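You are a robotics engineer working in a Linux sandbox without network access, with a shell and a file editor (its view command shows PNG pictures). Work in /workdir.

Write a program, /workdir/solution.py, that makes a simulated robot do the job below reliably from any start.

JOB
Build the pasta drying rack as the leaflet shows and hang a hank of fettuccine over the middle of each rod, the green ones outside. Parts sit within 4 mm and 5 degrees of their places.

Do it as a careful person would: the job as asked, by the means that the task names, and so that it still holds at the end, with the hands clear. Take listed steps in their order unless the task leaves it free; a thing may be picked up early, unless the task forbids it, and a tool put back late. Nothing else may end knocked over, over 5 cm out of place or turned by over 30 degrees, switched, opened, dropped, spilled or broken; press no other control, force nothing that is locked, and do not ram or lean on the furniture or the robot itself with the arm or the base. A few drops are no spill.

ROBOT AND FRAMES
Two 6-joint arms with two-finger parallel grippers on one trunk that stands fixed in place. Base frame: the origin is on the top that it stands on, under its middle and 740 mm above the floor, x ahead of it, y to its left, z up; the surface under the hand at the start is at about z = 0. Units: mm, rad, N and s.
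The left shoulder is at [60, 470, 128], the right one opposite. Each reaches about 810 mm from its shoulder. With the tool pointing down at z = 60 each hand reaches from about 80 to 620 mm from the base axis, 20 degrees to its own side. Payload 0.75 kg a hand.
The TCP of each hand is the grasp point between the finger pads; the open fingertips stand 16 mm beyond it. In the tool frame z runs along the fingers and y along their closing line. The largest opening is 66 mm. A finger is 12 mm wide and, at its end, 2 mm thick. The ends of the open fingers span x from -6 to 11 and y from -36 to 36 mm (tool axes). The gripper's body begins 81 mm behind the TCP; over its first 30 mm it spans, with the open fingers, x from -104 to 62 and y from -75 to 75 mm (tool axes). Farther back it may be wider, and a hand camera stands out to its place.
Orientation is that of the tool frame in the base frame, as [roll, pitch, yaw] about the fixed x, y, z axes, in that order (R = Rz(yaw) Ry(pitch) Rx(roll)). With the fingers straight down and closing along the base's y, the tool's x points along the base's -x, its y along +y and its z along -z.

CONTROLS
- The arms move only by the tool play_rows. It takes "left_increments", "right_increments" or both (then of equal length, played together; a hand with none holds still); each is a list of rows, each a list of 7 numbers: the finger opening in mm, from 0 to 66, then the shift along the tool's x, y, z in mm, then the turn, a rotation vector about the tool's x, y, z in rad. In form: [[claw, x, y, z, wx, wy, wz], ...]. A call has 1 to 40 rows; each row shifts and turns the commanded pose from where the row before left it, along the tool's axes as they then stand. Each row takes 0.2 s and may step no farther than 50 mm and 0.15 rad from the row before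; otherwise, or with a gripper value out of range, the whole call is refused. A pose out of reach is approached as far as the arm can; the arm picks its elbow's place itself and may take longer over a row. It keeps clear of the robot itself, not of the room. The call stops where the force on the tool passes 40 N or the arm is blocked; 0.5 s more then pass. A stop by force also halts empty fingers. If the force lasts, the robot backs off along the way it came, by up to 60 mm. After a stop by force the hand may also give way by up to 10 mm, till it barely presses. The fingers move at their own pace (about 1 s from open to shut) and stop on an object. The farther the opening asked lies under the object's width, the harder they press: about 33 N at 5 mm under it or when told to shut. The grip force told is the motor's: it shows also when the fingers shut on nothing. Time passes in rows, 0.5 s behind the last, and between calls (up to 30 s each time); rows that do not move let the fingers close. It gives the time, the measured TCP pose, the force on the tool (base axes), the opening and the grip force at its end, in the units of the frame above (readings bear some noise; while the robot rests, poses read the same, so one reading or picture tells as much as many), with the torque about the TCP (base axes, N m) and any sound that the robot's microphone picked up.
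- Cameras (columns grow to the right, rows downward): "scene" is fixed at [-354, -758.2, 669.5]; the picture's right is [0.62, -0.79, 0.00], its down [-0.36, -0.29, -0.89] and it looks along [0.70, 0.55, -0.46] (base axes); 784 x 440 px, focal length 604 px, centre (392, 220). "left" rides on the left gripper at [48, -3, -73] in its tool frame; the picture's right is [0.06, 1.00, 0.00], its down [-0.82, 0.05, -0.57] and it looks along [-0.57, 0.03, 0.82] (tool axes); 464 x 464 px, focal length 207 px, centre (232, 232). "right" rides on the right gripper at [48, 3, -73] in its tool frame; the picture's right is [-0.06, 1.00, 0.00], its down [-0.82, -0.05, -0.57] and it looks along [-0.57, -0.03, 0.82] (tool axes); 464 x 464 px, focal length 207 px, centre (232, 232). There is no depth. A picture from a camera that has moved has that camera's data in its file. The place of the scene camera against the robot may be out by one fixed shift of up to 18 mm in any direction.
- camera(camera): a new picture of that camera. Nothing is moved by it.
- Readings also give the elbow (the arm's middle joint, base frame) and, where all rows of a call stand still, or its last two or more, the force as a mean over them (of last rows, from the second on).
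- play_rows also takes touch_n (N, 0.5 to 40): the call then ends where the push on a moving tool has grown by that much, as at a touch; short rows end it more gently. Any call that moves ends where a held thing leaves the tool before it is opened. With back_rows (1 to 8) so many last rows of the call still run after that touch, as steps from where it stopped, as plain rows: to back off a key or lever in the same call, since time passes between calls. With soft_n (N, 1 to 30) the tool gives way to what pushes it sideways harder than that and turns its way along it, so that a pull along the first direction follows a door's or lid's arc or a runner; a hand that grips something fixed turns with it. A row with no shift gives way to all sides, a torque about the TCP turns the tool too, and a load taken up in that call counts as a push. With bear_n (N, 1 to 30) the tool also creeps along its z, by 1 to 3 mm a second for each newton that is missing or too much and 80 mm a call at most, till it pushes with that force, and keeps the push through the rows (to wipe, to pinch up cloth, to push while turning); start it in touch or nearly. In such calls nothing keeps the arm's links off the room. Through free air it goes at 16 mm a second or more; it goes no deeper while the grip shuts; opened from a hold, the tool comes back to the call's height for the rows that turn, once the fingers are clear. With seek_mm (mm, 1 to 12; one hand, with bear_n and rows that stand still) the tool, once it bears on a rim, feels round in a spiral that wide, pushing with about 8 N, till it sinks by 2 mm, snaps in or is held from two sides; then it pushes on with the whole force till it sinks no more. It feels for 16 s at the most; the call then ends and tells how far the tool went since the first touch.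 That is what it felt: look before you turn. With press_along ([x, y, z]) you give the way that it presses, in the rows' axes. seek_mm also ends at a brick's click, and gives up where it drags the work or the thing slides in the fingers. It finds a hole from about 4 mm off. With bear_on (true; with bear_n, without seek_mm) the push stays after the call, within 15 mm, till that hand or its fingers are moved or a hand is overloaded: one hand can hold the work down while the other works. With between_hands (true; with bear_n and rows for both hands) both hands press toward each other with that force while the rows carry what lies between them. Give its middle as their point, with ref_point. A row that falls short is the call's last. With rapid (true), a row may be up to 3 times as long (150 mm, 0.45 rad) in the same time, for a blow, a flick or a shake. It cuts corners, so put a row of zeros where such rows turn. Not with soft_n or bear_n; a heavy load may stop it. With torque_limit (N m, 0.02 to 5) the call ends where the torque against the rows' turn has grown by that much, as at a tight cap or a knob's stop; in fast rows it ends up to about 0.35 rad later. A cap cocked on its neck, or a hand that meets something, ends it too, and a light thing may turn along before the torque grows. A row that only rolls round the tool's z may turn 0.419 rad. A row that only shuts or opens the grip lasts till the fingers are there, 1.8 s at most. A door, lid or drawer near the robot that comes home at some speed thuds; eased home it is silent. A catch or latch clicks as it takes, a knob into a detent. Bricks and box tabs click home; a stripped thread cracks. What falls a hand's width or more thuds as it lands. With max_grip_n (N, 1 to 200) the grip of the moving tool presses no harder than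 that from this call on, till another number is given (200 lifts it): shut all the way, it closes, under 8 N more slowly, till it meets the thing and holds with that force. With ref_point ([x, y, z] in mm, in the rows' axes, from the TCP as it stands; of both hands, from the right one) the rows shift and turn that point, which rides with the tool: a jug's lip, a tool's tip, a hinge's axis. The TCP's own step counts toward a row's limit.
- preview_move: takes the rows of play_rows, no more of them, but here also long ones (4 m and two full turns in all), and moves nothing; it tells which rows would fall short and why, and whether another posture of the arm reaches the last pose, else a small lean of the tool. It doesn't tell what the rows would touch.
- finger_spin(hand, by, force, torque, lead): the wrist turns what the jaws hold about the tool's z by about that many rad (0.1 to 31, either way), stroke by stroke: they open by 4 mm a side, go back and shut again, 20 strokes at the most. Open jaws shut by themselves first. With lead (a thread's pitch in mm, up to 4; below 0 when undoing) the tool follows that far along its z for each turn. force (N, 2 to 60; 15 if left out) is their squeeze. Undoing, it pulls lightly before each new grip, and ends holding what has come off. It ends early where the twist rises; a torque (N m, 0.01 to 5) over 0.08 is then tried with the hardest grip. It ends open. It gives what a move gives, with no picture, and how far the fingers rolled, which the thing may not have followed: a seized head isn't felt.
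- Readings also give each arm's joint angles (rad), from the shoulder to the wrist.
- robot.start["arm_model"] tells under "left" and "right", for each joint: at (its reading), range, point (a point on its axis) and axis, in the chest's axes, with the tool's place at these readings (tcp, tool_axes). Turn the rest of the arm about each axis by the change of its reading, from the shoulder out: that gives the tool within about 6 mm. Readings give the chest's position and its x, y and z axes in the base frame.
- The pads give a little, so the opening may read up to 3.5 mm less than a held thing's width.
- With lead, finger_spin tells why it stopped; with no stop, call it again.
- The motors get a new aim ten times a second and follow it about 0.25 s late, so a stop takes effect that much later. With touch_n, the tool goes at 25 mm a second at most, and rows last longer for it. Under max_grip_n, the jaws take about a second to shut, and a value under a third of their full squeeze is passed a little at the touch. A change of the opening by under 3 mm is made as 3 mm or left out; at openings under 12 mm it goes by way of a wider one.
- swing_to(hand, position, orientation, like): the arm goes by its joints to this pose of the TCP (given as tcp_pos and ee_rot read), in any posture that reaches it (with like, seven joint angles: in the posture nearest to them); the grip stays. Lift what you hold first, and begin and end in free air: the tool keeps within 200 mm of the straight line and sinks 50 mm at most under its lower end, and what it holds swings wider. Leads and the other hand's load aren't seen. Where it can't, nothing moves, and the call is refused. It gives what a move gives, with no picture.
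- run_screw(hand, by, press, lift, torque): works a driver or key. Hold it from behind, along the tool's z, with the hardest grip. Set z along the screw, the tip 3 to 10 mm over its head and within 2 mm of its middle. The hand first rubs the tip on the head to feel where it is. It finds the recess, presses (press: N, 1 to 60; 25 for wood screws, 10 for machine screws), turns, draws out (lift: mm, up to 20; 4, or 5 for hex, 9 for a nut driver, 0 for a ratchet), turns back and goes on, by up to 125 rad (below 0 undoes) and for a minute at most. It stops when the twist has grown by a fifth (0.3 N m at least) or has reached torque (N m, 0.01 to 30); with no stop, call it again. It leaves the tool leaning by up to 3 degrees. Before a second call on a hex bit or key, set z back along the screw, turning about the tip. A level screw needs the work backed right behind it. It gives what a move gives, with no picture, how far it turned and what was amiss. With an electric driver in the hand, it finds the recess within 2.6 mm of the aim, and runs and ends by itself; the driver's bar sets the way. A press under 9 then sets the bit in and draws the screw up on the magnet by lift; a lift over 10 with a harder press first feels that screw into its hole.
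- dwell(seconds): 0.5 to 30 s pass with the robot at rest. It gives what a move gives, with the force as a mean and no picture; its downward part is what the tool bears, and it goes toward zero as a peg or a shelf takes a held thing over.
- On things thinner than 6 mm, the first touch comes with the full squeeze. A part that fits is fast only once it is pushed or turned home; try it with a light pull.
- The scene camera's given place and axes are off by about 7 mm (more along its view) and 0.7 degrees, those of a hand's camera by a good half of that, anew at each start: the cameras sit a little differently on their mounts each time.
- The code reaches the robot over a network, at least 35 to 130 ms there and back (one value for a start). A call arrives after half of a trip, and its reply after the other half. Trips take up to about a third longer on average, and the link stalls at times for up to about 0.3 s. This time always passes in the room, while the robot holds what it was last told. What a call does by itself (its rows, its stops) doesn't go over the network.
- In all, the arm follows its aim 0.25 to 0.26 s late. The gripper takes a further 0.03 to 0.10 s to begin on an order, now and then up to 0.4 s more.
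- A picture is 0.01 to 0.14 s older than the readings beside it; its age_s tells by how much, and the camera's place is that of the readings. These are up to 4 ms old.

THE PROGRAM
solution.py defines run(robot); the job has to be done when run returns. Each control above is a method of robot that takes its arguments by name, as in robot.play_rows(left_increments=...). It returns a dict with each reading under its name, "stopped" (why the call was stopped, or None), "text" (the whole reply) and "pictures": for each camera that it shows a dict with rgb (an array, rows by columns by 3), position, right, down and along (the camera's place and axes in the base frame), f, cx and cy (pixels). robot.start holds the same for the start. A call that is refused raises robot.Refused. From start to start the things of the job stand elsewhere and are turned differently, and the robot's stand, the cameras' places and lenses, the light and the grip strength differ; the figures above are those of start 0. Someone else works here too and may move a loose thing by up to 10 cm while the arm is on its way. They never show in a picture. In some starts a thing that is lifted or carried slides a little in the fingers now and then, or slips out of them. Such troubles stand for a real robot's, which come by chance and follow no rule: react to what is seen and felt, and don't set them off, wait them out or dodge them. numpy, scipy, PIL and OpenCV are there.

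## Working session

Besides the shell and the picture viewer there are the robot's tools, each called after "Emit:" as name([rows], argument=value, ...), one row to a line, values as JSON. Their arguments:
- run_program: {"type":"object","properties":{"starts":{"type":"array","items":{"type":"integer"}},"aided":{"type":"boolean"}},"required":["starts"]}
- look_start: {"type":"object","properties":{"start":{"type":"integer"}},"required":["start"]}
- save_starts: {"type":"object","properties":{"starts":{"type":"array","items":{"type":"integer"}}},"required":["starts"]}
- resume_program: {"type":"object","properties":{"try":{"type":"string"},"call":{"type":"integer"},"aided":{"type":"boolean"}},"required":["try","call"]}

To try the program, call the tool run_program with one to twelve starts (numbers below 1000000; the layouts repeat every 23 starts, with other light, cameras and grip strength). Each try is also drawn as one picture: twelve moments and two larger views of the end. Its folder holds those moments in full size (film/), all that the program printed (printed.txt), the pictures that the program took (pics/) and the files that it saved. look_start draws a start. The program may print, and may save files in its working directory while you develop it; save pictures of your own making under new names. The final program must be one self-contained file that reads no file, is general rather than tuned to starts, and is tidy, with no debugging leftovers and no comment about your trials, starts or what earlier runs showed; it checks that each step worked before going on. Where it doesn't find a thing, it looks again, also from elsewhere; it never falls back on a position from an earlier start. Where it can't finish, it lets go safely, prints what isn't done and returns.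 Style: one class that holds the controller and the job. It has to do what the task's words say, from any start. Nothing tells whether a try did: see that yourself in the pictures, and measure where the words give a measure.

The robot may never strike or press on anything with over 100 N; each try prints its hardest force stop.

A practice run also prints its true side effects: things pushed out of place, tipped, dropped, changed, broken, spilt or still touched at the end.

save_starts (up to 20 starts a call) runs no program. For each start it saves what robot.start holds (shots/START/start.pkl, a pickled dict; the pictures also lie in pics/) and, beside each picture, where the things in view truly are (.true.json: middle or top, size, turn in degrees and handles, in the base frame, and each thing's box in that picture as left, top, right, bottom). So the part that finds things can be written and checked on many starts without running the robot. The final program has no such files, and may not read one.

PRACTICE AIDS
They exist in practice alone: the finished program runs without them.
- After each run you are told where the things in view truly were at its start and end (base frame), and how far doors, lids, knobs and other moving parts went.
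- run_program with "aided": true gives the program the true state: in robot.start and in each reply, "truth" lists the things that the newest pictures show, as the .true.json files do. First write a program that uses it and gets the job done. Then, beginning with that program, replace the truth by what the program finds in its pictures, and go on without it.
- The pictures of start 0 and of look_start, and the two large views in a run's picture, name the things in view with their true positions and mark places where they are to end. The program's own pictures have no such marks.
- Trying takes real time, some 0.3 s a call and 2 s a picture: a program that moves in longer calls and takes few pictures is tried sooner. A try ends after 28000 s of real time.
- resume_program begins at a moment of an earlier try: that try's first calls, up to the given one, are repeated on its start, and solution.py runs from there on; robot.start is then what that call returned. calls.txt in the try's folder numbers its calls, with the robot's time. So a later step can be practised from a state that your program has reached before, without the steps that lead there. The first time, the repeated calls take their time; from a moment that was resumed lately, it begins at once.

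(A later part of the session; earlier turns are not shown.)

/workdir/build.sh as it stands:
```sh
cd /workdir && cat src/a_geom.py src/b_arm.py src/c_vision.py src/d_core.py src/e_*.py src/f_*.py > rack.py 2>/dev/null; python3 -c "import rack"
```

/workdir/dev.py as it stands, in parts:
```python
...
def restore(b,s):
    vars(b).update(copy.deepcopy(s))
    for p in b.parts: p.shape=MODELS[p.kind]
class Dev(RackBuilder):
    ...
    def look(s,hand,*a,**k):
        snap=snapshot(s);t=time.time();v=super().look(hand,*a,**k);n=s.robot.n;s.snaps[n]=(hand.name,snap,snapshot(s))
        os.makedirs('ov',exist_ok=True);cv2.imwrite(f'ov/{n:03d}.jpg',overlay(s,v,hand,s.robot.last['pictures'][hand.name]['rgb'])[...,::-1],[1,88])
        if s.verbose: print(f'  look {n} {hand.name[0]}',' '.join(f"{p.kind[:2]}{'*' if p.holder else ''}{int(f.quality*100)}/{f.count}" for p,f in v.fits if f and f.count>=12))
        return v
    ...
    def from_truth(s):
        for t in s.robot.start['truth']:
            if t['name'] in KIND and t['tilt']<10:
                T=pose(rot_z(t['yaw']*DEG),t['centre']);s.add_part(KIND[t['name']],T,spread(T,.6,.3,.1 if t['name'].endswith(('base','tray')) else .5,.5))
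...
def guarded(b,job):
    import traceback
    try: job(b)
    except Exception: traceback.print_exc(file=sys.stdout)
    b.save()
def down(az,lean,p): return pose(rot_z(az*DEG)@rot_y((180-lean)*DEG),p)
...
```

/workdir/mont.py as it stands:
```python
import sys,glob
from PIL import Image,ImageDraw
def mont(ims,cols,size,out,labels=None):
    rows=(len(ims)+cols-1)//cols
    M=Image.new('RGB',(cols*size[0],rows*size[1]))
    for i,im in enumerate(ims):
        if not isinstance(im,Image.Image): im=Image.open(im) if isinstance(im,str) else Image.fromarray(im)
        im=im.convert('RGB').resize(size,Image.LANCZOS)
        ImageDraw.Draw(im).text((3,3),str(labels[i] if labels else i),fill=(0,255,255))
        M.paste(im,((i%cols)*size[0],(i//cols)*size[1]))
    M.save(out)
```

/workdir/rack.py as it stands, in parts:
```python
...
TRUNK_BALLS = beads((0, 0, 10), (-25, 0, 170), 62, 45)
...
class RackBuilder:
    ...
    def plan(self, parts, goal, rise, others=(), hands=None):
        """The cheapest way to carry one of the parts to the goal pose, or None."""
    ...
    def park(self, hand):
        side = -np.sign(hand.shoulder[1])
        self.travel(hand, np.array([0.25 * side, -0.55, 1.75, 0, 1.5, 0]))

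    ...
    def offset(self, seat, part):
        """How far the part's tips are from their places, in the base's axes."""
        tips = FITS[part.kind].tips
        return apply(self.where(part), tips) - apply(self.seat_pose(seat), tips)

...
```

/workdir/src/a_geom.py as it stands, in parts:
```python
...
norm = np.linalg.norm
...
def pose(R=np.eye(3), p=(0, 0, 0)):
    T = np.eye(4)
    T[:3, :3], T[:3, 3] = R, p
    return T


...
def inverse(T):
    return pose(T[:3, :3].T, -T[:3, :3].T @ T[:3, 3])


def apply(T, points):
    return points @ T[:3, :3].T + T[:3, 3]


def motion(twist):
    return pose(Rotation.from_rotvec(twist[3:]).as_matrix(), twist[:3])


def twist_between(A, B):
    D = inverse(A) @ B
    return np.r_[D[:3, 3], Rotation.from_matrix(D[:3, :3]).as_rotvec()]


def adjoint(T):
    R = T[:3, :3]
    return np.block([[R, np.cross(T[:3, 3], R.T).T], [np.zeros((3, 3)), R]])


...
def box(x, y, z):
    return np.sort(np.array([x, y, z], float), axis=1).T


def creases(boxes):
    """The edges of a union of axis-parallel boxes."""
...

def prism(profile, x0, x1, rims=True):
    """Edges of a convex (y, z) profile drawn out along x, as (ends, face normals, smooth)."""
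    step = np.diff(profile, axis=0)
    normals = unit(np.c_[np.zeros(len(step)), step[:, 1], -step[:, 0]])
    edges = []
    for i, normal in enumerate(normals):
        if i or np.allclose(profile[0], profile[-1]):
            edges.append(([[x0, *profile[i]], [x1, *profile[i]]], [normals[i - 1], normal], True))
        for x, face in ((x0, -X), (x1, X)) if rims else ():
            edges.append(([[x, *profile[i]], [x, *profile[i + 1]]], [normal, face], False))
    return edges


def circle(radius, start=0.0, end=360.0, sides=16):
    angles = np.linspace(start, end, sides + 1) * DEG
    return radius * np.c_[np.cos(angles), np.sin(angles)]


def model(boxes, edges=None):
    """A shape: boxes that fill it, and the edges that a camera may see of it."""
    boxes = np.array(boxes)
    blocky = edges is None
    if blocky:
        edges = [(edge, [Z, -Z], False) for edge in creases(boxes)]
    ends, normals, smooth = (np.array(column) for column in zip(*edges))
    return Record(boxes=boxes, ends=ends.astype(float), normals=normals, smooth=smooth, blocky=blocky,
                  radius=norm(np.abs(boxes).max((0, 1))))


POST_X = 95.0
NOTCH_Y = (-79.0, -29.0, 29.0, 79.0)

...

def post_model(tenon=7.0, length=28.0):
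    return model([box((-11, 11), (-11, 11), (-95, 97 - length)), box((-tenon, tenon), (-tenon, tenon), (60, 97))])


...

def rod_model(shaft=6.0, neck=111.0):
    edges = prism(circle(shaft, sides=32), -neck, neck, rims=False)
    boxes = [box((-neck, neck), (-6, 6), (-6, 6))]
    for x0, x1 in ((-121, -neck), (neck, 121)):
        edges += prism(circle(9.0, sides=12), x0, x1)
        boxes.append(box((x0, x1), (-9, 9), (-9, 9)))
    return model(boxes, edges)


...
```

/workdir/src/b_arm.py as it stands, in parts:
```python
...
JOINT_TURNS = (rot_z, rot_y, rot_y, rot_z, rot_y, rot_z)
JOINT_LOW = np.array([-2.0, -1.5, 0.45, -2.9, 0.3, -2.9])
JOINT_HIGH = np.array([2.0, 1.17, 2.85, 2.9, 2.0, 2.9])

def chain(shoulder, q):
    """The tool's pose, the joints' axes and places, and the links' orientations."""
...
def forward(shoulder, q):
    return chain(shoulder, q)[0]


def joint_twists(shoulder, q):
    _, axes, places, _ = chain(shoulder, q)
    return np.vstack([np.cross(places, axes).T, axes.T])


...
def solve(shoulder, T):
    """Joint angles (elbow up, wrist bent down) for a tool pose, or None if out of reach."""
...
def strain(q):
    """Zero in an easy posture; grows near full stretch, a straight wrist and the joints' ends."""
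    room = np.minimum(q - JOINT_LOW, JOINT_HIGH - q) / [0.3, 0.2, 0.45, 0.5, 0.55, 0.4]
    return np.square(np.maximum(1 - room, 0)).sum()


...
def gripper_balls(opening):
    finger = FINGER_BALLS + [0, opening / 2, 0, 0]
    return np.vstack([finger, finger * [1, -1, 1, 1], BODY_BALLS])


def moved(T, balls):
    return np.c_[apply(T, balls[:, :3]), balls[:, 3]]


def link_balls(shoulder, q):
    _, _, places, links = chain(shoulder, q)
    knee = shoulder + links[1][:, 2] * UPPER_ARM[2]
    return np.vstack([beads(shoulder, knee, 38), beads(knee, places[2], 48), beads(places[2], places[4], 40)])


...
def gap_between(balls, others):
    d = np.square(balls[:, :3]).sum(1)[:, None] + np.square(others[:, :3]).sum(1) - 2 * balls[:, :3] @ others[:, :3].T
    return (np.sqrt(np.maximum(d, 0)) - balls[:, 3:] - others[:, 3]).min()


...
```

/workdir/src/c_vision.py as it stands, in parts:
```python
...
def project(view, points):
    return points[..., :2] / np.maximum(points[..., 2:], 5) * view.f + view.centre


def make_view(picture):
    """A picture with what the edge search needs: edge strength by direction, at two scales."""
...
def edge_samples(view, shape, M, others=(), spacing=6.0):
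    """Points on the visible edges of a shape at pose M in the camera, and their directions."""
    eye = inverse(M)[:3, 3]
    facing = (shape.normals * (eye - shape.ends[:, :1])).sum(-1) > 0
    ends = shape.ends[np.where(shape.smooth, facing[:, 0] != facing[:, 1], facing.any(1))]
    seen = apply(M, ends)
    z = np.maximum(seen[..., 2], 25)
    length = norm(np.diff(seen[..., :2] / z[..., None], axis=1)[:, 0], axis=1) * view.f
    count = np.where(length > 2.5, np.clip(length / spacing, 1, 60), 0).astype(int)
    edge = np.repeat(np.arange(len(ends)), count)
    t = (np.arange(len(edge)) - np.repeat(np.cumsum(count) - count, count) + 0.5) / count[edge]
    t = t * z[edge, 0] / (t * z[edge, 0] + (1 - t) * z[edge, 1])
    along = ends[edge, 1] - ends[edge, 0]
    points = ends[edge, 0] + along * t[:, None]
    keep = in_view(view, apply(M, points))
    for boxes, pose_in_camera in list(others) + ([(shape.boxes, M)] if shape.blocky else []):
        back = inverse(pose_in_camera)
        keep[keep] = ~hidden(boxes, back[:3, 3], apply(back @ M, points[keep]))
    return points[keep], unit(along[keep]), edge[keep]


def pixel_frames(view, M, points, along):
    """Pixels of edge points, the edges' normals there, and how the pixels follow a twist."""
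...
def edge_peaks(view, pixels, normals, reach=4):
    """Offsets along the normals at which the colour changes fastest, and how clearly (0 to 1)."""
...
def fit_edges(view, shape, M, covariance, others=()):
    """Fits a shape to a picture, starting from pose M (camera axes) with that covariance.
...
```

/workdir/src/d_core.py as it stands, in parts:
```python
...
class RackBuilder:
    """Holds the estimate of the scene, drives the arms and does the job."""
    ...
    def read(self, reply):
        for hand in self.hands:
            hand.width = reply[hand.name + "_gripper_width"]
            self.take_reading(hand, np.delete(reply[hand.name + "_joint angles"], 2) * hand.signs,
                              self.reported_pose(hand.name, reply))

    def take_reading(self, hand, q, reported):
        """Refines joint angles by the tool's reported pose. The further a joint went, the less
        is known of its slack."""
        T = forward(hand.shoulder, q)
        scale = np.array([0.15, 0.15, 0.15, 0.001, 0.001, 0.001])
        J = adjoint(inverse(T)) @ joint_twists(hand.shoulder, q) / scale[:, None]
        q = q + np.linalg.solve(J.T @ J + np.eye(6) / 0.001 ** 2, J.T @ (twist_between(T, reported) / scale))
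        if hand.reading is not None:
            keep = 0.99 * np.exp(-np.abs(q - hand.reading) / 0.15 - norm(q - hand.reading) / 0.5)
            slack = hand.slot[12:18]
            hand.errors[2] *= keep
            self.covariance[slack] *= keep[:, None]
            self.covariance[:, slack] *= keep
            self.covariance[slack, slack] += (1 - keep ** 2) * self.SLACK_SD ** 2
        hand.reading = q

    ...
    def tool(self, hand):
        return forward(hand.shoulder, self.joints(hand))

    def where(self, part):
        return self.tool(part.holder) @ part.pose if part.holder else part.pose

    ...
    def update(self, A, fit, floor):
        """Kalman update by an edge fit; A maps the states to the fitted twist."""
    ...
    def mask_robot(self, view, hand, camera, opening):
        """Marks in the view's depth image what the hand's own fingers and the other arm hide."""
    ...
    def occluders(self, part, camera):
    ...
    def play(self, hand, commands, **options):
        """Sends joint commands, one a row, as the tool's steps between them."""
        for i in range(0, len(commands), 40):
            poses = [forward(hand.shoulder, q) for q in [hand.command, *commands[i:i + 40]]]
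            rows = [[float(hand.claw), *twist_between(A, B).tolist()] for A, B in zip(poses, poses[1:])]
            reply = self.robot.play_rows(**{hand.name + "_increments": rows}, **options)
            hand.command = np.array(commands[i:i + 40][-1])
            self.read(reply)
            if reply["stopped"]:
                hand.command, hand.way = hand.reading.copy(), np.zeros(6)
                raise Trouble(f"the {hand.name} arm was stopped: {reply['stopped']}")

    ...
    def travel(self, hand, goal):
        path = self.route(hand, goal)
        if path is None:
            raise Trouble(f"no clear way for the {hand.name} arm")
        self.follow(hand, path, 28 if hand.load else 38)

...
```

View /workdir/v/m.png

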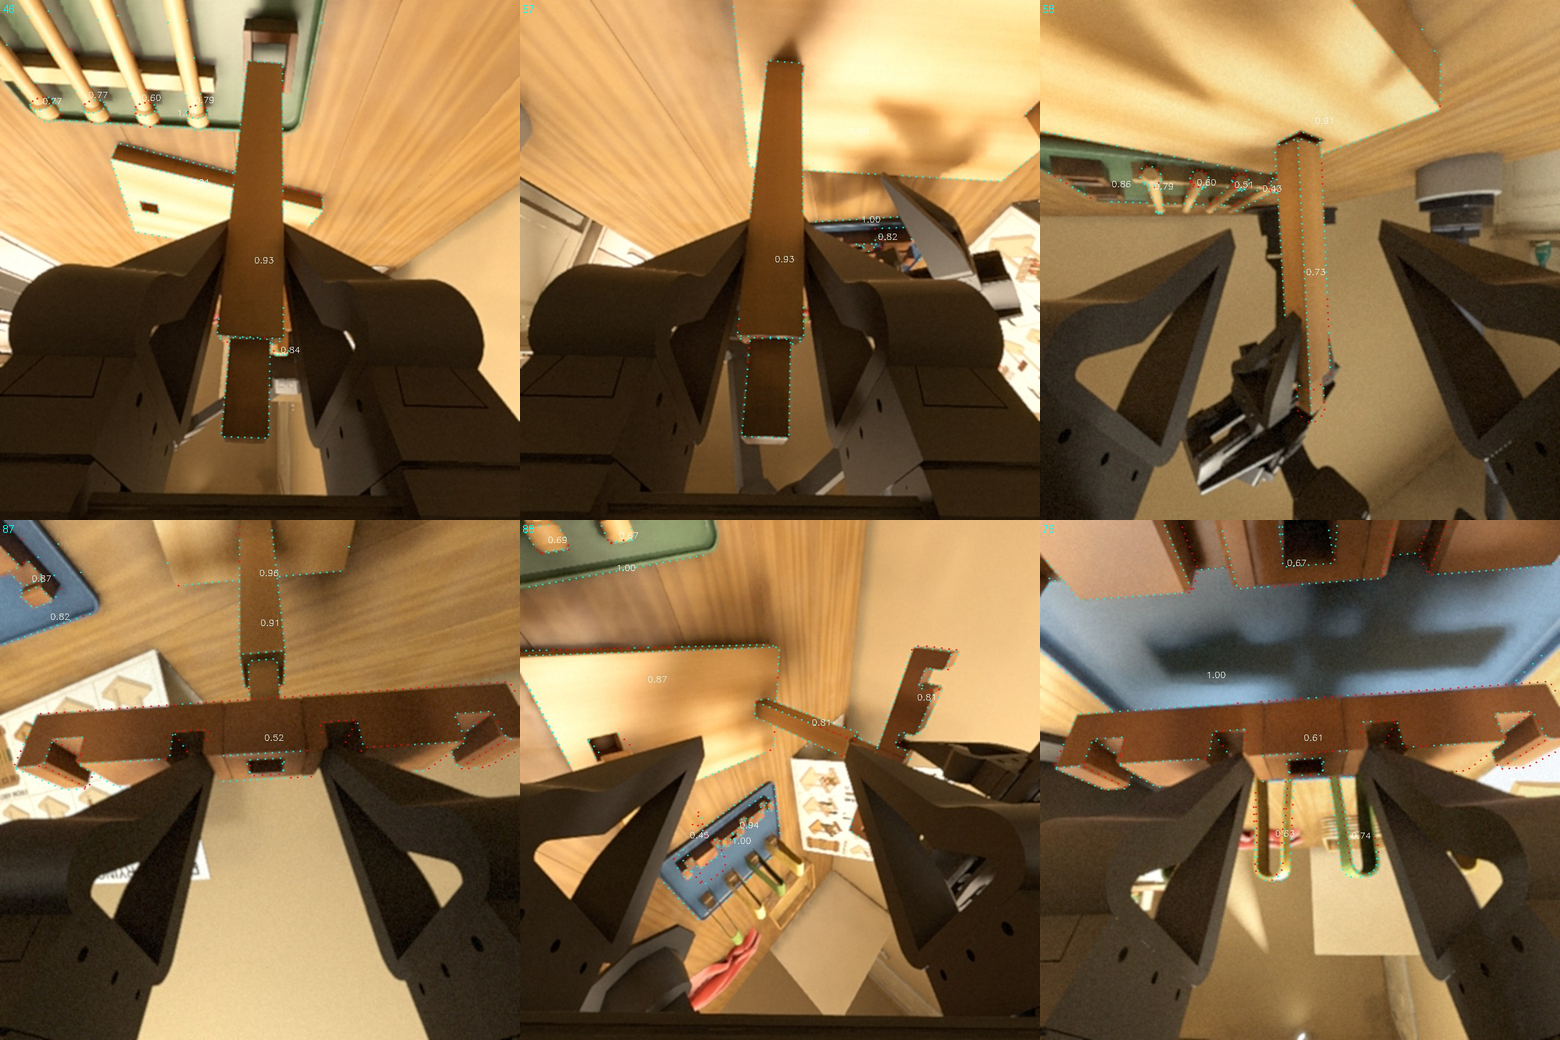

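```bash
cd /workdir; cat >> dev.py <<'E'
def pics(run):
    "call number -> picture dict"
    import glob,json
    from PIL import Image
    log,snaps=pickle.load(open(f'/workdir/runs/{run}/dev.pkl','rb'))
    fs=[f for f in sorted(glob.glob(f'/workdir/runs/{run}/pics/*.png')) if '/000_' not in f]
    ns=[n for n,name,k,r in log if name=='camera'][-len(fs):]
    class P(dict):
        def __missing__(s,n):
            f=fs[ns.index(n)];return dict(json.load(open(f[:-3]+'json')),rgb=np.array(Image.open(f).convert('RGB')))
    return P(),log,snaps
E
python3 - <<'E'
from dev import *
from mont import *
P,log,snaps=pics('012_start0')
g=lambda n,y0,y1,x0,x1:(255*(P[n]['rgb'][y0:y1,x0:x1]/255.)**.6).astype(np.uint8)
mont([g(73,0,250,0,464),g(87,90,280,0,464),g(67,30,280,0,464)],1,(1392,560),'v/m.png')
m=log[78][3]['move'];sh=np.array([60,470,128.])
for q in (m['q1'],m['c1']):
    T,_,pl,_=chain(sh,q);print(pl[2],pl[4],T[:3,3])
    print(gap_between(np.vstack([link_balls(sh,q),moved(T,gripper_balls(66))]),TRUNK_BALLS))
E
```

```text
[ 94.17 325.67 395.48] [162.4   37.49 347.57] [300.78 -14.85 213.41]
169.99284783469466
[ 67.58 304.63 385.18] [ 80.9   13.9  312.37] [255.44 -69.4  262.52]
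92.98448876380274
```

View /workdir/v/m.png

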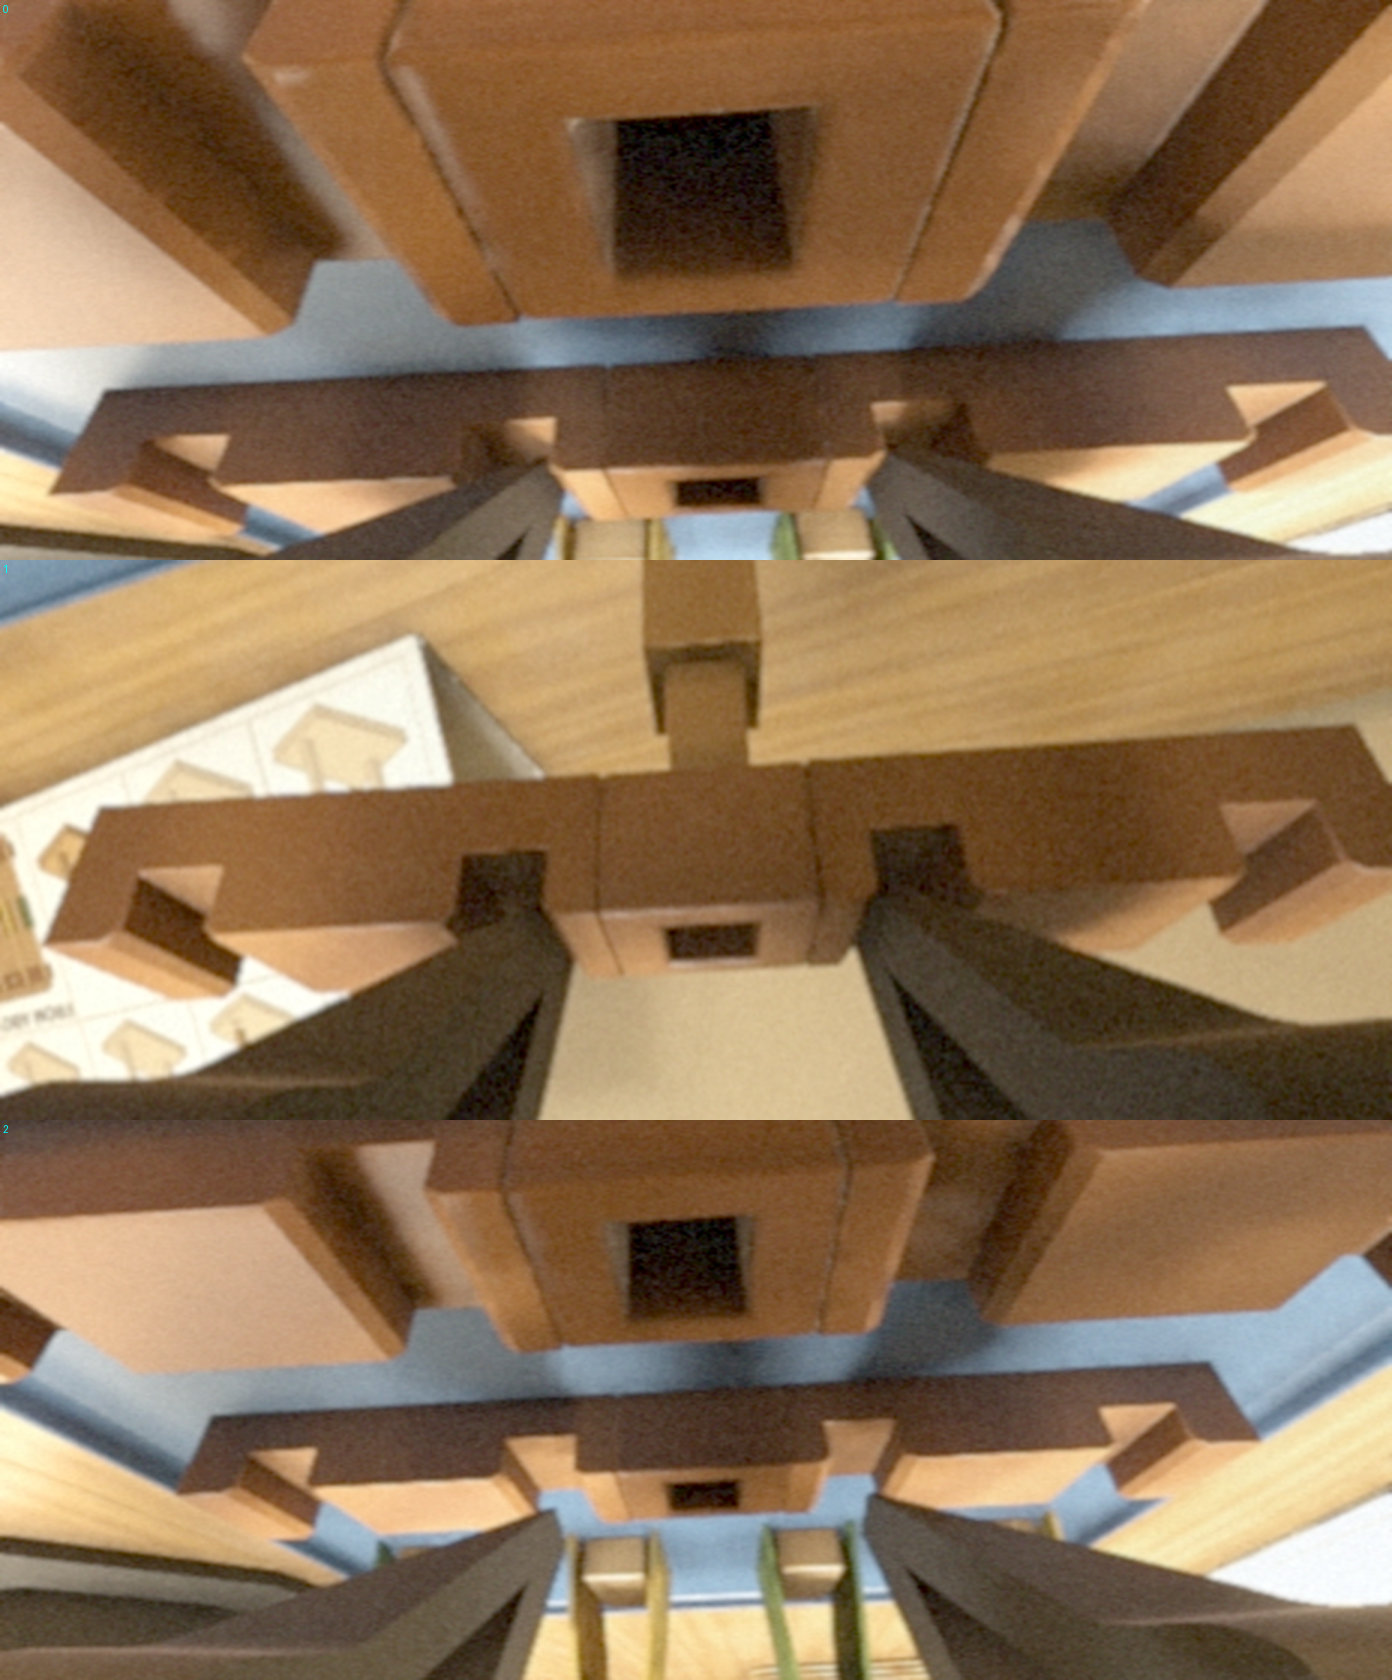

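```bash
cd /workdir; cp solution.py exp_job.py; cat > solution.py <<'E'
import sys;sys.path.insert(0,'/workdir')
from dev import *
def run(robot): guarded(Dev(robot),job)
def job(b):
    np.set_printoptions(precision=1);b.verbose=0
    b.from_truth();L,R=b.hands
    b.look(R,True);b.look(L,True);b.park(R)
    def preview(h,qs):
        P=[forward(h.shoulder,q) for q in [h.command,*qs]]
        r=b.robot.r.preview_move(**{h.name+'_increments':[[66,*twist_between(A,B).tolist()] for A,B in zip(P,P[1:])]})
        return r
    for q in ([-1.53,0.38,1.44,1.42,1.04,-0.2],[-1.7,0.38,1.44,0,1.04,0],[-1.7,0.0,1.44,0,1.5,0],[-1.7,0.0,2.0,0,1.0,0],[-1.7,-0.3,2.2,0,1.0,0],[-1.7,0.7,1.3,0,1.0,0],[-1.7,-.3,1.2,0,1.0,0]):
        q=np.array(q);a=q.copy();a[0]=-.9;qs=np.vstack([np.linspace(L.command,a,13)[1:],np.linspace(a,q,25)[1:]])
        r=preview(L,qs);print(q,r['text'][:330].replace('\n',' | '))
    b.travel(L,solve(L.shoulder,down(-60,30,[300,10,130])));b.look(L,True);b.look(L)
    base=b.parts[0];q=L.command.copy()
    def true_pose():
        v=b.look(L);cam=b.tool(L)@L.mount
        M=inverse(cam)@base.pose;f=fit_edges(v,base.shape,M,np.diag([3,3,3,.02,.02,.02])**2)
        T=base.pose@inverse(M@motion(f.twist))@inverse(L.mount)
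        return solve(L.shoulder,T)-L.reading,T[:3,3]-forward(L.shoulder,L.reading)[:3,3]
    for j in range(6):
        e=[]
        for s in (1,-1,1):
            d=np.eye(6)[j]*.05*s;b.play(L,[q-d,q-d,q-d*.6,q-d*.3,q]);e.append(true_pose())
        print(j,'dq',(e[0][0]-e[1][0])*1000,(e[2][0]-e[1][0])*1000,'dp',e[0][1]-e[1][1],e[2][1]-e[1][1])
E
```

```text
(no output)
```

Emit:
run_program(starts=[0], aided=true)

```text
start 0: the program ran to its end; ended at 41 s after 49 calls; force stops 0; side effects: none; picture: runs/013_start0/film.png
truly, at the start (base frame, mm): drying rack base middle [363.0, -72.0, 12.0], turned 164.0 degrees; rack post middle [425.0, 217.0, 101.0], turned -91.0 degrees; notched arm middle [333.0, -289.0, 17.0], turned -95.0 degrees; rack post middle [424.0, 122.0, 101.0], turned -91.0 degrees; notched arm middle [327.0, -349.0, 17.0], turned -95.0 degrees; drying rod middle [238.0, 199.0, 22.0], turned -91.0 degrees; spinach fettuccine hank middle [229.0, -428.0, 59.0], turned -95.0 degrees; drying rod middle [281.0, 198.0, 22.0], turned -91.0 degrees; egg fettuccine hank middle [289.0, -434.0, 59.0], turned -95.0 degrees; drying rod middle [324.0, 198.0, 22.0], turned -91.0 degrees; egg fettuccine hank middle [408.0, -445.0, 59.0], turned -95.0 degrees; drying rod middle [367.0, 197.0, 22.0], turned -91.0 degrees; spinach fettuccine hank middle [349.0, -439.0, 59.0], turned -95.0 degrees; pasta tray middle [324.0, -377.0, 12.0], turned -95.0 degrees; rod tray middle [333.0, 198.0, 11.0], turned -91.0 degrees; leaflet middle [616.0, -462.0, 133.0], turned -89.0 degrees
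truly, at the end (base frame, mm): drying rack base middle [363.0, -72.0, 12.0], turned 164.0 degrees; rack post middle [425.0, 217.0, 101.0], turned -91.0 degrees; notched arm middle [333.0, -289.0, 17.0], turned -95.0 degrees; rack post middle [424.0, 122.0, 101.0], turned -91.0 degrees; notched arm middle [327.0, -349.0, 17.0], turned -95.0 degrees; drying rod middle [238.0, 199.0, 22.0], turned -91.0 degrees; spinach fettuccine hank middle [229.0, -428.0, 59.0], turned -95.0 degrees; drying rod middle [281.0, 198.0, 22.0], turned -91.0 degrees; egg fettuccine hank middle [289.0, -434.0, 59.0], turned -95.0 degrees; drying rod middle [324.0, 198.0, 22.0], turned -91.0 degrees; egg fettuccine hank middle [408.0, -445.0, 59.0], turned -95.0 degrees; drying rod middle [367.0, 197.0, 22.0], turned -91.0 degrees; spinach fettuccine hank middle [349.0, -439.0, 59.0], turned -95.0 degrees; rod tray middle [333.0, 198.0, 11.0], turned -91.0 degrees; pasta tray middle [324.0, -377.0, 12.0], turned -95.0 degrees; leaflet middle [616.0, -462.0, 133.0], turned -89.0 degrees
[-1.5  0.4  1.4  1.4  1.  -0.2] left hand would fall short: row 29, 30, 31, 32, 33, 34, 35, 36 (row 29: the arm would meet the robot's body; short by 6.0 mm and 0.017 rad; no clear posture reaches the last pose from here)
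[-1.7  0.4  1.4  0.   1.   0. ] left hand would fall short: row 26, 27, 28, 29, 30, 31, 32, 33, 34, 35, 36 (row 26: the arm would meet the robot's body; short by 15.0 mm and 0.035 rad; no clear posture reaches the last pose from here)
[-1.7  0.   1.4  0.   1.5  0. ] left hand would fall short: row 26, 27, 28, 29, 30, 31, 32, 33, 34, 35, 36 (row 26: the arm would meet the robot's body; short by 11.0 mm and 0.035 rad; no clear posture reaches the last pose from here)
[-1.7  0.   2.   0.   1.   0. ] left hand would fall short: row 26, 27, 28, 29, 30, 31, 32, 33, 34, 35, 36 (row 26: the arm would meet the robot's body; short by 10.0 mm and 0.035 rad; no clear posture reaches the last pose from here)
[-1.7 -0.3  2.2  0.   1.   0. ] left hand would fall short: row 26, 27, 28, 29, 30, 31, 32, 33, 34, 35, 36 (row 26: the arm would meet the robot's body; short by 10.0 mm and 0.035 rad; no clear posture reaches the last pose from here; it does with the tool turned by [0.07, 0.506, -0.14] rad about the base axes)
[-1.7  0.7  1.3  0.   1.   0. ] left hand would fall short: row 26, 27, 28, 29, 30, 31, 32, 33, 34, 35, 36 (row 26: the arm would meet the robot's body; short by 15.0 mm and 0.035 rad; no clear posture reaches the last pose from here)
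[-1.7 -0.3  1.2  0.   1.   0. ] left hand would fall short: row 26, 27, 28, 29, 30, 31, 32, 33, 34, 35, 36 (row 26: the arm would meet the robot's body; short by 13.0 mm and 0.035 rad; no clear posture reaches the last pose from here; it does with the tool turned by [0.035, 0.157, -0.506] rad about the base axes)
0 dq [ 1.3 -0.   0.6 -2.9 -1.1  2.8] [ 0.6  0.8 -0.3 -1.6 -0.3  1.1] dp [ 0.4  0.1 -0.2] [ 0.1 -0.1 -0.2]
1 dq [ 1.5 -0.6  1.9 -2.5 -2.9  2.4] [ 1.  -0.3  1.6 -3.1 -2.1  2.6] dp [ 0.5  0.1 -0.4] [ 0.2  0.  -0.5]
2 dq [ 1.2  0.7  0.2 -2.4 -2.3  2.6] [ 0.4  0.1  1.1 -1.3 -2.9  1. ] dp [ 0.5 -0.3 -0.3] [ 0.3 -0.2 -0.3]
3 dq [-0.7  0.8 -0.9  2.2  0.9 -2.8] [-0.3 -0.  -0.5  0.6  0.7 -1.2] dp [-0.1 -0.2 -0.1] [-0.1 -0.1  0.2]
4 dq [ 0.5  0.3 -0.3 -0.9  0.2  0.8] [ 0.3  0.2 -0.1 -0.3 -0.1  0.5] dp [ 0.2 -0.  -0. ] [ 0.3  0.  -0.1]
5 dq [ 0.   0.3 -0.1  0.2 -0.4 -0. ] [-1.2  0.6 -0.9  3.8  0.6 -3.8] dp [ 0.  -0.1 -0. ] [-0.  -0.2 -0. ]
```

```bash
cd /workdir; cat > t.py <<'E'
from dev import *
P,log,snaps=pics('012_start0')
b=RackBuilder.__new__(RackBuilder)
for n in (46,48,50,52,53,57,58):
  for k in (1,2):
    restore(b,snaps[n][k]);plan,seat=b.current;H=plan.hand
    if k==1: p0=plan.part.pose.copy();b0=b.parts[0].pose.copy();t0=b.tool(H)
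    else: print(n,'off',b.offset(seat,plan.part),'inhand',twist_between(p0,plan.part.pose)*[1,1,1,57,57,57],'base',(b.parts[0].pose-b0)[:3,3],'tool',(b.tool(H)-t0)[:3,3])
E
python3 t.py
```

```text
46 off [[148.82 167.4   37.17]] inhand [ 0.11  2.35 -0.7  -0.45  0.38  0.03] base [-0.   -0.03 -0.  ] tool [0.02 0.79 0.22]
48 off [[ 1.17  3.06 45.23]] inhand [ 0.04  0.15 -0.06  0.05 -0.02 -0.06] base [-0.05 -0.22  0.47] tool [0.98 3.56 1.05]
50 off [[ 1.35  3.15 43.21]] inhand [-0.09 -0.11 -0.04  0.13 -0.02  0.61] base [ 0.03 -0.03 -0.06] tool [ 1.01  0.59 -0.79]
52 off [[ 0.17  0.48 29.89]] inhand [ 0.04  0.04  0.   -0.05 -0.01 -0.18] base [ 0.05 -0.01  0.02] tool [-0.77  0.94  0.56]
53 off [[ 0.19  0.35 29.91]] inhand [-0.01  0.   -0.02  0.03 -0.02  0.05] base [-0.01 -0.04 -0.03] tool [ 0.33  0.03 -0.02]
57 off [[-0.2   2.35 20.69]] inhand [ 0.01  0.04  0.   -0.05 -0.   -0.05] base [ 0.    0.   -0.02] tool [-0.25  1.1  -0.24]
58 off [[-0.06  2.49 20.77]] inhand [-0.   -0.01 -0.01  0.03 -0.01  0.03] base [ 0.   -0.01 -0.02] tool [0.43 0.31 0.05]
```

```bash
cd /workdir; cat > t.py <<'E'
from dev import *
np.set_printoptions(precision=1)
P,log,snaps=pics('012_start0')
b=RackBuilder.__new__(RackBuilder)
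for n in sorted(snaps):
    name=snaps[n][0];i=name=='right'
    h0=snaps[n][1]['hands'][i];h1=snaps[n][2]['hands'][i]
    if log[n-2][1]=='play_rows' and name+'_increments' in log[n-2][2]:
        print(n,name[0],(h1.reading-h0.reading)*1000,(forward(h1.shoulder,h1.reading)-forward(h1.shoulder,h0.reading))[:3,3],P[n]['age_s'],'slack',(h1.errors-h0.errors)[2]*1000)
E
python3 t.py | tail -32
```

```text
4 l [ 0.4 -0.9  1.4 -0.   0.3 -0.4] [-0.1  0.4 -0.1] 0.03 slack [ 3.1  0.4  1.9 -0.2 -0.4  1.5]
6 r [ 1.4 -0.   0.2  0.8  0.1  1.1] [-0.5  0.4 -0.1] 0.031 slack [-0.2 -0.  -0.  -0.6  0.6 -0.1]
8 r [ 1.5  0.4  1.1  0.8 -0.6  1.2] [-0.6  0.4 -0.5] 0.039 slack [-1.8 -0.  -0.1 -0.2  0.8 -0.8]
10 l [ 0.7 -1.   0.9 -0.5  0.5 -0.1] [-0.1  0.4  0. ] 0.054 slack [ 2.4  1.5  1.5  0.7 -0.2  3.5]
12 l [2.8 0.3 1.4 1.  1.2 0.6] [-0.2  1.1 -0.5] 0.045 slack [ -1.8   7.3  -2.    1.3  -2.  -12.9]
14 l [2.3 0.2 0.8 0.6 0.8 0.8] [ 0.1  0.9 -0.3] 0.036 slack [-0.3  2.1  0.1  0.1 -0.3 -4.3]
16 l [ 2.2  0.3  1.6  1.1 -0.2  0.8] [-0.   1.  -0.7] 0.054 slack [-0.4  1.3 -0.6  2.6 -0.2 -4.2]
19 l [ 3.  -0.4  1.8  1.1  0.7  0.9] [ 0.   1.2 -0.5] 0.049 slack [ 1.4  1.4 -1.3  0.9 -0.  -3.7]
22 l [-1.4 -0.8  2.1  0.2  1.3 -0.6] [-0.9  0.  -0.3] 0.036 slack [-1.  -0.4 -0.7 -0.4 -4.9  0.2]
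24 r [-0.1 -1.9  3.3 -0.7  1.7  0. ] [-1.1 -0.3  0.1] 0.029 slack [ 0.5 -0.   0.  -1.4 -1.3  2.5]
26 l [-0.4 -0.9  1.8 -0.2  2.2 -1.5] [-0.3  0.5 -0.2] 0.037 slack [-0.4 -0.5  0.1 -0.4 -1.   1.5]
31 l [-0.8 -0.   1.3  0.1  0.7 -0.6] [-0.5  0.  -0.5] 0.041 slack [-0.7 -0.9  0.8 -1.5  0.1  2.5]
36 l [-1.  -0.8  2.  -0.4  1.7 -1. ] [-0.6  0.3 -0.3] 0.051 slack [ 0.7 -0.6  0.1 -1.7 -1.4  2.2]
39 l [ 1.1 -0.9  1.3 -0.1  0.8  0.3] [-0.1  0.6 -0.1] 0.041 slack [ 3.3 -0.6 -1.1 -1.9  1.   2.1]
41 l [ 1.4 -0.9  1.4  0.2  1.   0.6] [ 0.   0.8 -0.1] 0.03 slack [ 1.   0.   0.2 -0.7  0.8  1.1]
43 l [ 0.8 -1.4  2.  -0.5  1.2 -0.8] [-0.4  0.6 -0. ] 0.029 slack [ 0.9  1.5 -0.7 -0.3  0.1  0.6]
46 l [ 1.5 -1.3  1.4  0.2  1.3  0.4] [-0.   0.9  0. ] 0.048 slack [ 0.5  0.   0.  -1.8 -0.   1.8]
48 l [ 0.8 -0.6  2.  -0.2  0.7  0.1] [ 0.1  0.6 -0.5] 0.038 slack [ 4.3 -4.3  3.  -1.1  5.1  1.9]
50 r [ 0.3 -1.7  3.1 -0.3  1.5  0.2] [-1.1 -0.5  0. ] 0.03 slack [ 4.2  2.3  0.8  0.6 -2.4 -2.2]
52 l [ 0.5 -1.3  2.4 -0.3  0.9  0.1] [-0.2  0.7 -0.2] 0.049 slack [-0.4 -1.6  0.3 -0.5  1.5  1.4]
57 l [ 1.  -1.4  2.3 -0.2  1.2  0.3] [ 0.1  0.8 -0.2] 0.05 slack [-0.5 -0.4  0.4  1.1  1.   0.3]
62 l [ 0.9 -1.2  1.8 -0.3  0.8  0. ] [ 0.1  0.7 -0. ] 0.026 slack [ 1.3 -1.5  0.7  1.   2.2 -2. ]
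65 r [-0.1  0.5  1.7  0.1 -0.3  1.7] [-0.4 -0.4 -0.5] 0.043 slack [ 2.4  5.  -0.7 -3.1  2.2  5.6]
67 r [ 0.1 -1.1  1.8  0.4  0.1  0.5] [-0.5 -0.3  0. ] 0.049 slack [ 1.1 -0.7  0.1 -0.5  0.1  0.9]
73 r [-0.2 -1.1  1.3  0.5  0.2  1.1] [-0.4 -0.3  0.1] 0.032 slack [-1.7  1.4  1.2  0.1 -1.5  0.7]
76 r [-0.  -1.6  1.2  0.5  0.5  1.1] [-0.4 -0.2  0.3] 0.031 slack [ 3.2 -1.6  2.9 -1.7 -2.3  2.7]
78 r [ 1.  -0.7  0.4  0.4  1.   1.2] [-0.6  0.2  0.2] 0.039 slack [ 0.5  0.1  0.8  2.3 -4.1 -4.7]
80 l [-1.1 -1.5  2.5 -0.8  1.2 -0.5] [-0.7  0.5 -0.3] 0.051 slack [ 3.2 -6.1  4.1  4.8 -4.8  6.1]
82 r [ 0.1 -1.1  0.4 -0.1  0.8  1.2] [-0.2 -0.2  0.4] 0.041 slack [ 1.  -0.2  1.1 -0.3 -1.3 -1. ]
87 r [ 0.6 -0.5  0.3  0.2  0.4  1.3] [-0.4  0.1  0.1] 0.041 slack [ 0.7 -0.8  0.9  0.1 -0.7 -0.5]
99 r [ 1.  -0.9  0.6  0.4  1.   0.9] [-0.6  0.1  0.2] 0.027 slack [-0.9 -1.9 -0.1  3.8 -1.8 -5.5]
```

```bash
cd /workdir; python3 - <<'E'
s=open('src/d_core.py').read()
old=s[s.index("    def take_reading("):s.index("        if hand.reading is not None:")]
new='''    def take_reading(self, hand, q, reported):
        """Finds, near q, the joint angles of the tool's reported pose. The further a joint went,
        the less is known of its slack."""
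        for _ in range(2):
            T = forward(hand.shoulder, q)
            q = q + np.linalg.solve(adjoint(inverse(T)) @ joint_twists(hand.shoulder, q), twist_between(T, reported))
'''
s=s.replace(old,new)
open('src/d_core.py','w').write(s)
s=open('src/b_arm.py').read()
s=s.replace("np.array([-2.0, -1.5,","np.array([-1.29, -1.5,").replace("np.array([2.0, 1.17,","np.array([1.29, 1.17,").replace("/ [0.3, 0.2, 0.45","/ [0.1, 0.2, 0.45")
open('src/b_arm.py','w').write(s)
s=open('src/a_geom.py').read()
old=s[s.index("def post_model("):s.index("def rod_model(")]
new='''def square(x, y, z, faces):
    """The four edges of a level rectangle, between a level face and its sides."""
    return [([out * a + along * b + Z * z, out * a - along * b + Z * z], [faces[0] * Z, faces[1] * out], False)
            for out, along, a, b in ((X, Y, x, y), (-X, Y, x, y), (Y, X, y, x), (-Y, X, y, x))]


def post_model(tenon=7.0, shoulder=69.0, bevel=2.0, inset=2.0, foot=2.0):
    return model([box((-11, 11), (-11, 11), (foot - 97, shoulder)), box((-tenon, tenon), (-tenon, tenon), (60, 97 - bevel))],
                 more=square(tenon - inset, tenon - inset, 97, (1, 1)))


def bar_model(hole=7.0, notch=6.7, depth=12.3, lip=2.3, flare=2.3, inner=NOTCH_Y[2], outer=NOTCH_Y[3]):
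    floor, top = 13 - depth, [(98, 13)]
    boxes = [box((-12, 12), (s * hole, s * 98), (-13, floor)) for s in (1, -1)]
    boxes += [box((s * hole, s * 12), (-hole, hole), (-13, 13)) for s in (1, -1)]
    for y in (outer, inner, -inner, -outer):
        side = np.array([(notch + flare, 13), (notch, 13 - lip), (notch, floor)])
        top += [*(side + [y, 0]), *(side[::-1] * [-1, 1] + [y, 0])]
    for s in (1, -1):
        for inset, z in ((notch, 13 - lip), (notch + flare, 13)):
            spans = (hole, inner - inset), (inner + inset, outer - inset), (outer + inset, 98)
            boxes += [box((-12, 12), (s * y0, s * y1), (floor, z)) for y0, y1 in spans]
    edges = prism(np.array([(98, -13), *top, (-98, 13), (-98, -13), (98, -13)]), -12, 12, smooth=False)
    return model(boxes, edges + square(hole, hole, 13, (1, 1)) + square(hole, hole, -13, (-1, -1)), convex=False)


'''
s=s.replace(old,new)
s=s.replace("def prism(profile, x0, x1, rims=True):\n    \"\"\"Edges of a convex (y, z) profile","def prism(profile, x0, x1, rims=True, smooth=True):\n    \"\"\"Edges of a (y, z) profile").replace("[normals[i - 1], normal], True))","[normals[i - 1], normal], smooth))")
old=s[s.index("def model("):s.index("POST_X =")]
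new='''def model(boxes, edges=None, more=(), convex=True):
    """A shape: boxes that fill it, and the edges that a camera may see of it."""
    boxes = np.array(boxes)
    if edges is None:
        edges, convex = [(edge, [Z, -Z], False) for edge in creases(boxes)] + list(more), False
    ends, normals, smooth = (np.array(column) for column in zip(*edges))
    return Record(boxes=boxes, ends=ends.astype(float), normals=normals, smooth=smooth, convex=convex,
                  radius=norm(np.abs(boxes).max((0, 1))))


'''
s=s.replace(old,new).replace("NOTCH_Y = (-79.0, -29.0, 29.0, 79.0)","NOTCH_Y = (-80.0, -30.0, 30.0, 80.0)")
open('src/a_geom.py','w').write(s)
s=open('src/c_vision.py').read().replace("([(shape.boxes, M)] if shape.blocky else [])","([] if shape.convex else [(shape.boxes, M)])");open('src/c_vision.py','w').write(s)
E
sh build.sh
cat > shape.py <<'E'
"refits the numbers of a part model to close pictures"
from dev import *
import inspect
from mont import mont
def cases(run,calls,kind,maxd=200):
    P,log,snaps=pics(run);out=[]
    for n in calls or sorted(snaps):
        b=RackBuilder.__new__(RackBuilder);restore(b,snaps[n][2]);h=b.hands[snaps[n][0]=='right'];cam=b.tool(h)@h.mount
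        near=[p for p in b.parts if kind in p.kind and norm(b.where(p)[:3,3]-cam[:3,3])<maxd and (p.quality or 0)>.4]
        if not near: continue
        v=make_view(P[n]);b.mask_robot(v,h,cam,h.width)
        for p in near: out.append(Record(n=n,v=v,M=inverse(cam)@b.where(p),others=b.occluders(p,cam),rgb=P[n]['rgb']))
    return out
def score(C,shape,keep=False,sd=.7):
    t=0
    for c in C:
        f=fit_edges(c.v,shape,c.M,np.diag([sd]*3+[.012*sd]*3)**2,c.others)
        if f is None: continue
        M=c.M@motion(f.twist);pts,al,e=edge_samples(c.v,shape,M,c.others,4.);px,nr,_=pixel_frames(c.v,M,pts,al);off,cl=edge_peaks(c.v,px,nr)
        t+=np.average((cl*np.exp(-.5*(off/.7)**2)).max(1),weights=np.bincount(e)[e]**-.3);c.q=f.quality;c.f=f
        if keep: c.M=M
    return t/len(C)
def refit(C,maker,steps,rounds=3,**start):
    p={k:v.default for k,v in inspect.signature(maker).parameters.items()};p.update(start)
    score(C,maker(**p),True,2);best=score(C,maker(**p),True);print(len(C),best)
    for r in range(rounds):
        for k,st in steps.items():
            for d in (st/2**r,-st/2**r):
                while True:
                    s=score(C,maker(**{**p,k:p[k]+d}))
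                    if s<=best: break
                    best=s;p[k]+=d
        best=score(C,maker(**p),True);print('%.3f'%best,{k:round(v,2) for k,v in p.items()},flush=True)
    return maker(**p)
def show(C,shape,cols=3,size=(520,520)):
    ims=[]
    for c in C:
        score([c],shape,True);z=3;im=cv2.resize((255*(c.rgb/255.)**.7).astype(np.uint8),None,fx=z,fy=z,interpolation=cv2.INTER_CUBIC)
        U=(project(c.v,apply(c.M,c.f.points))+.5)*z-.5
        for u,a in zip(U,c.f.agree): cv2.circle(im,(int(u[0]*16),int(u[1]*16)),24,(0,255,255) if a>.5 else (255,0,0),-1,cv2.LINE_AA,4)
        m=(U.min(0)+U.max(0))/2;r=np.ptp(U,axis=0).max()/2+20;from PIL import Image
        ims.append(Image.fromarray(im).crop((*(m-r),*(m+r))))
    mont(ims,cols,size,'v/m.png',['%d %.2f'%(c.n,c.q) for c in C])
E
cat > t.py <<'E'
from shape import *
C=cases('012_start0',[65,67,73,76,82,99,88],'bar',230)
sh=refit(C,bar_model,dict(hole=.5,notch=.5,depth=.8,lip=.8,flare=.8,inner=.6,outer=.6))
show([C[i] for i in (2,3,5,len(C)-2)],sh,2,(700,700))
C=cases('012_start0',[12,14,16,19,39,41,43,46,57,36,62,78,82],'post',170)
sh=refit(C,post_model,dict(tenon=.3,shoulder=.6,bevel=.8,inset=.6,foot=.6))
C=cases('012_start0',[24,27,32,37,50,53,58,80,88,100],'base',330)
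sh=refit(C,base_model,dict(hole=.4))
E
time python3 t.py
```

```text
10 0.5928583802726947
0.643 {'hole': 7.0, 'notch': 6.2, 'depth': 11.5, 'lip': 2.3, 'flare': 2.3, 'inner': 30.0, 'outer': 80.6}
0.672 {'hole': 7.25, 'notch': 6.2, 'depth': 11.9, 'lip': 2.3, 'flare': 2.3, 'inner': 30.3, 'outer': 80.9}
0.705 {'hole': 7.38, 'notch': 6.33, 'depth': 11.9, 'lip': 2.1, 'flare': 2.1, 'inner': 30.3, 'outer': 80.9}
10 0.7756608883938495
0.831 {'tenon': 7.0, 'shoulder': 69.0, 'bevel': 0.4, 'inset': 1.4, 'foot': -1.0}
0.841 {'tenon': 6.85, 'shoulder': 69.3, 'bevel': 0.4, 'inset': 1.1, 'foot': -0.7}
0.845 {'tenon': 6.85, 'shoulder': 69.3, 'bevel': 0.2, 'inset': 0.95, 'foot': -0.55}
10 0.7983357629558336
0.804 {'hole': 11.1}
0.804 {'hole': 11.1}
0.804 {'hole': 11.1}
real	0m29.069s
user	0m35.002s
sys	0m0.464s
```

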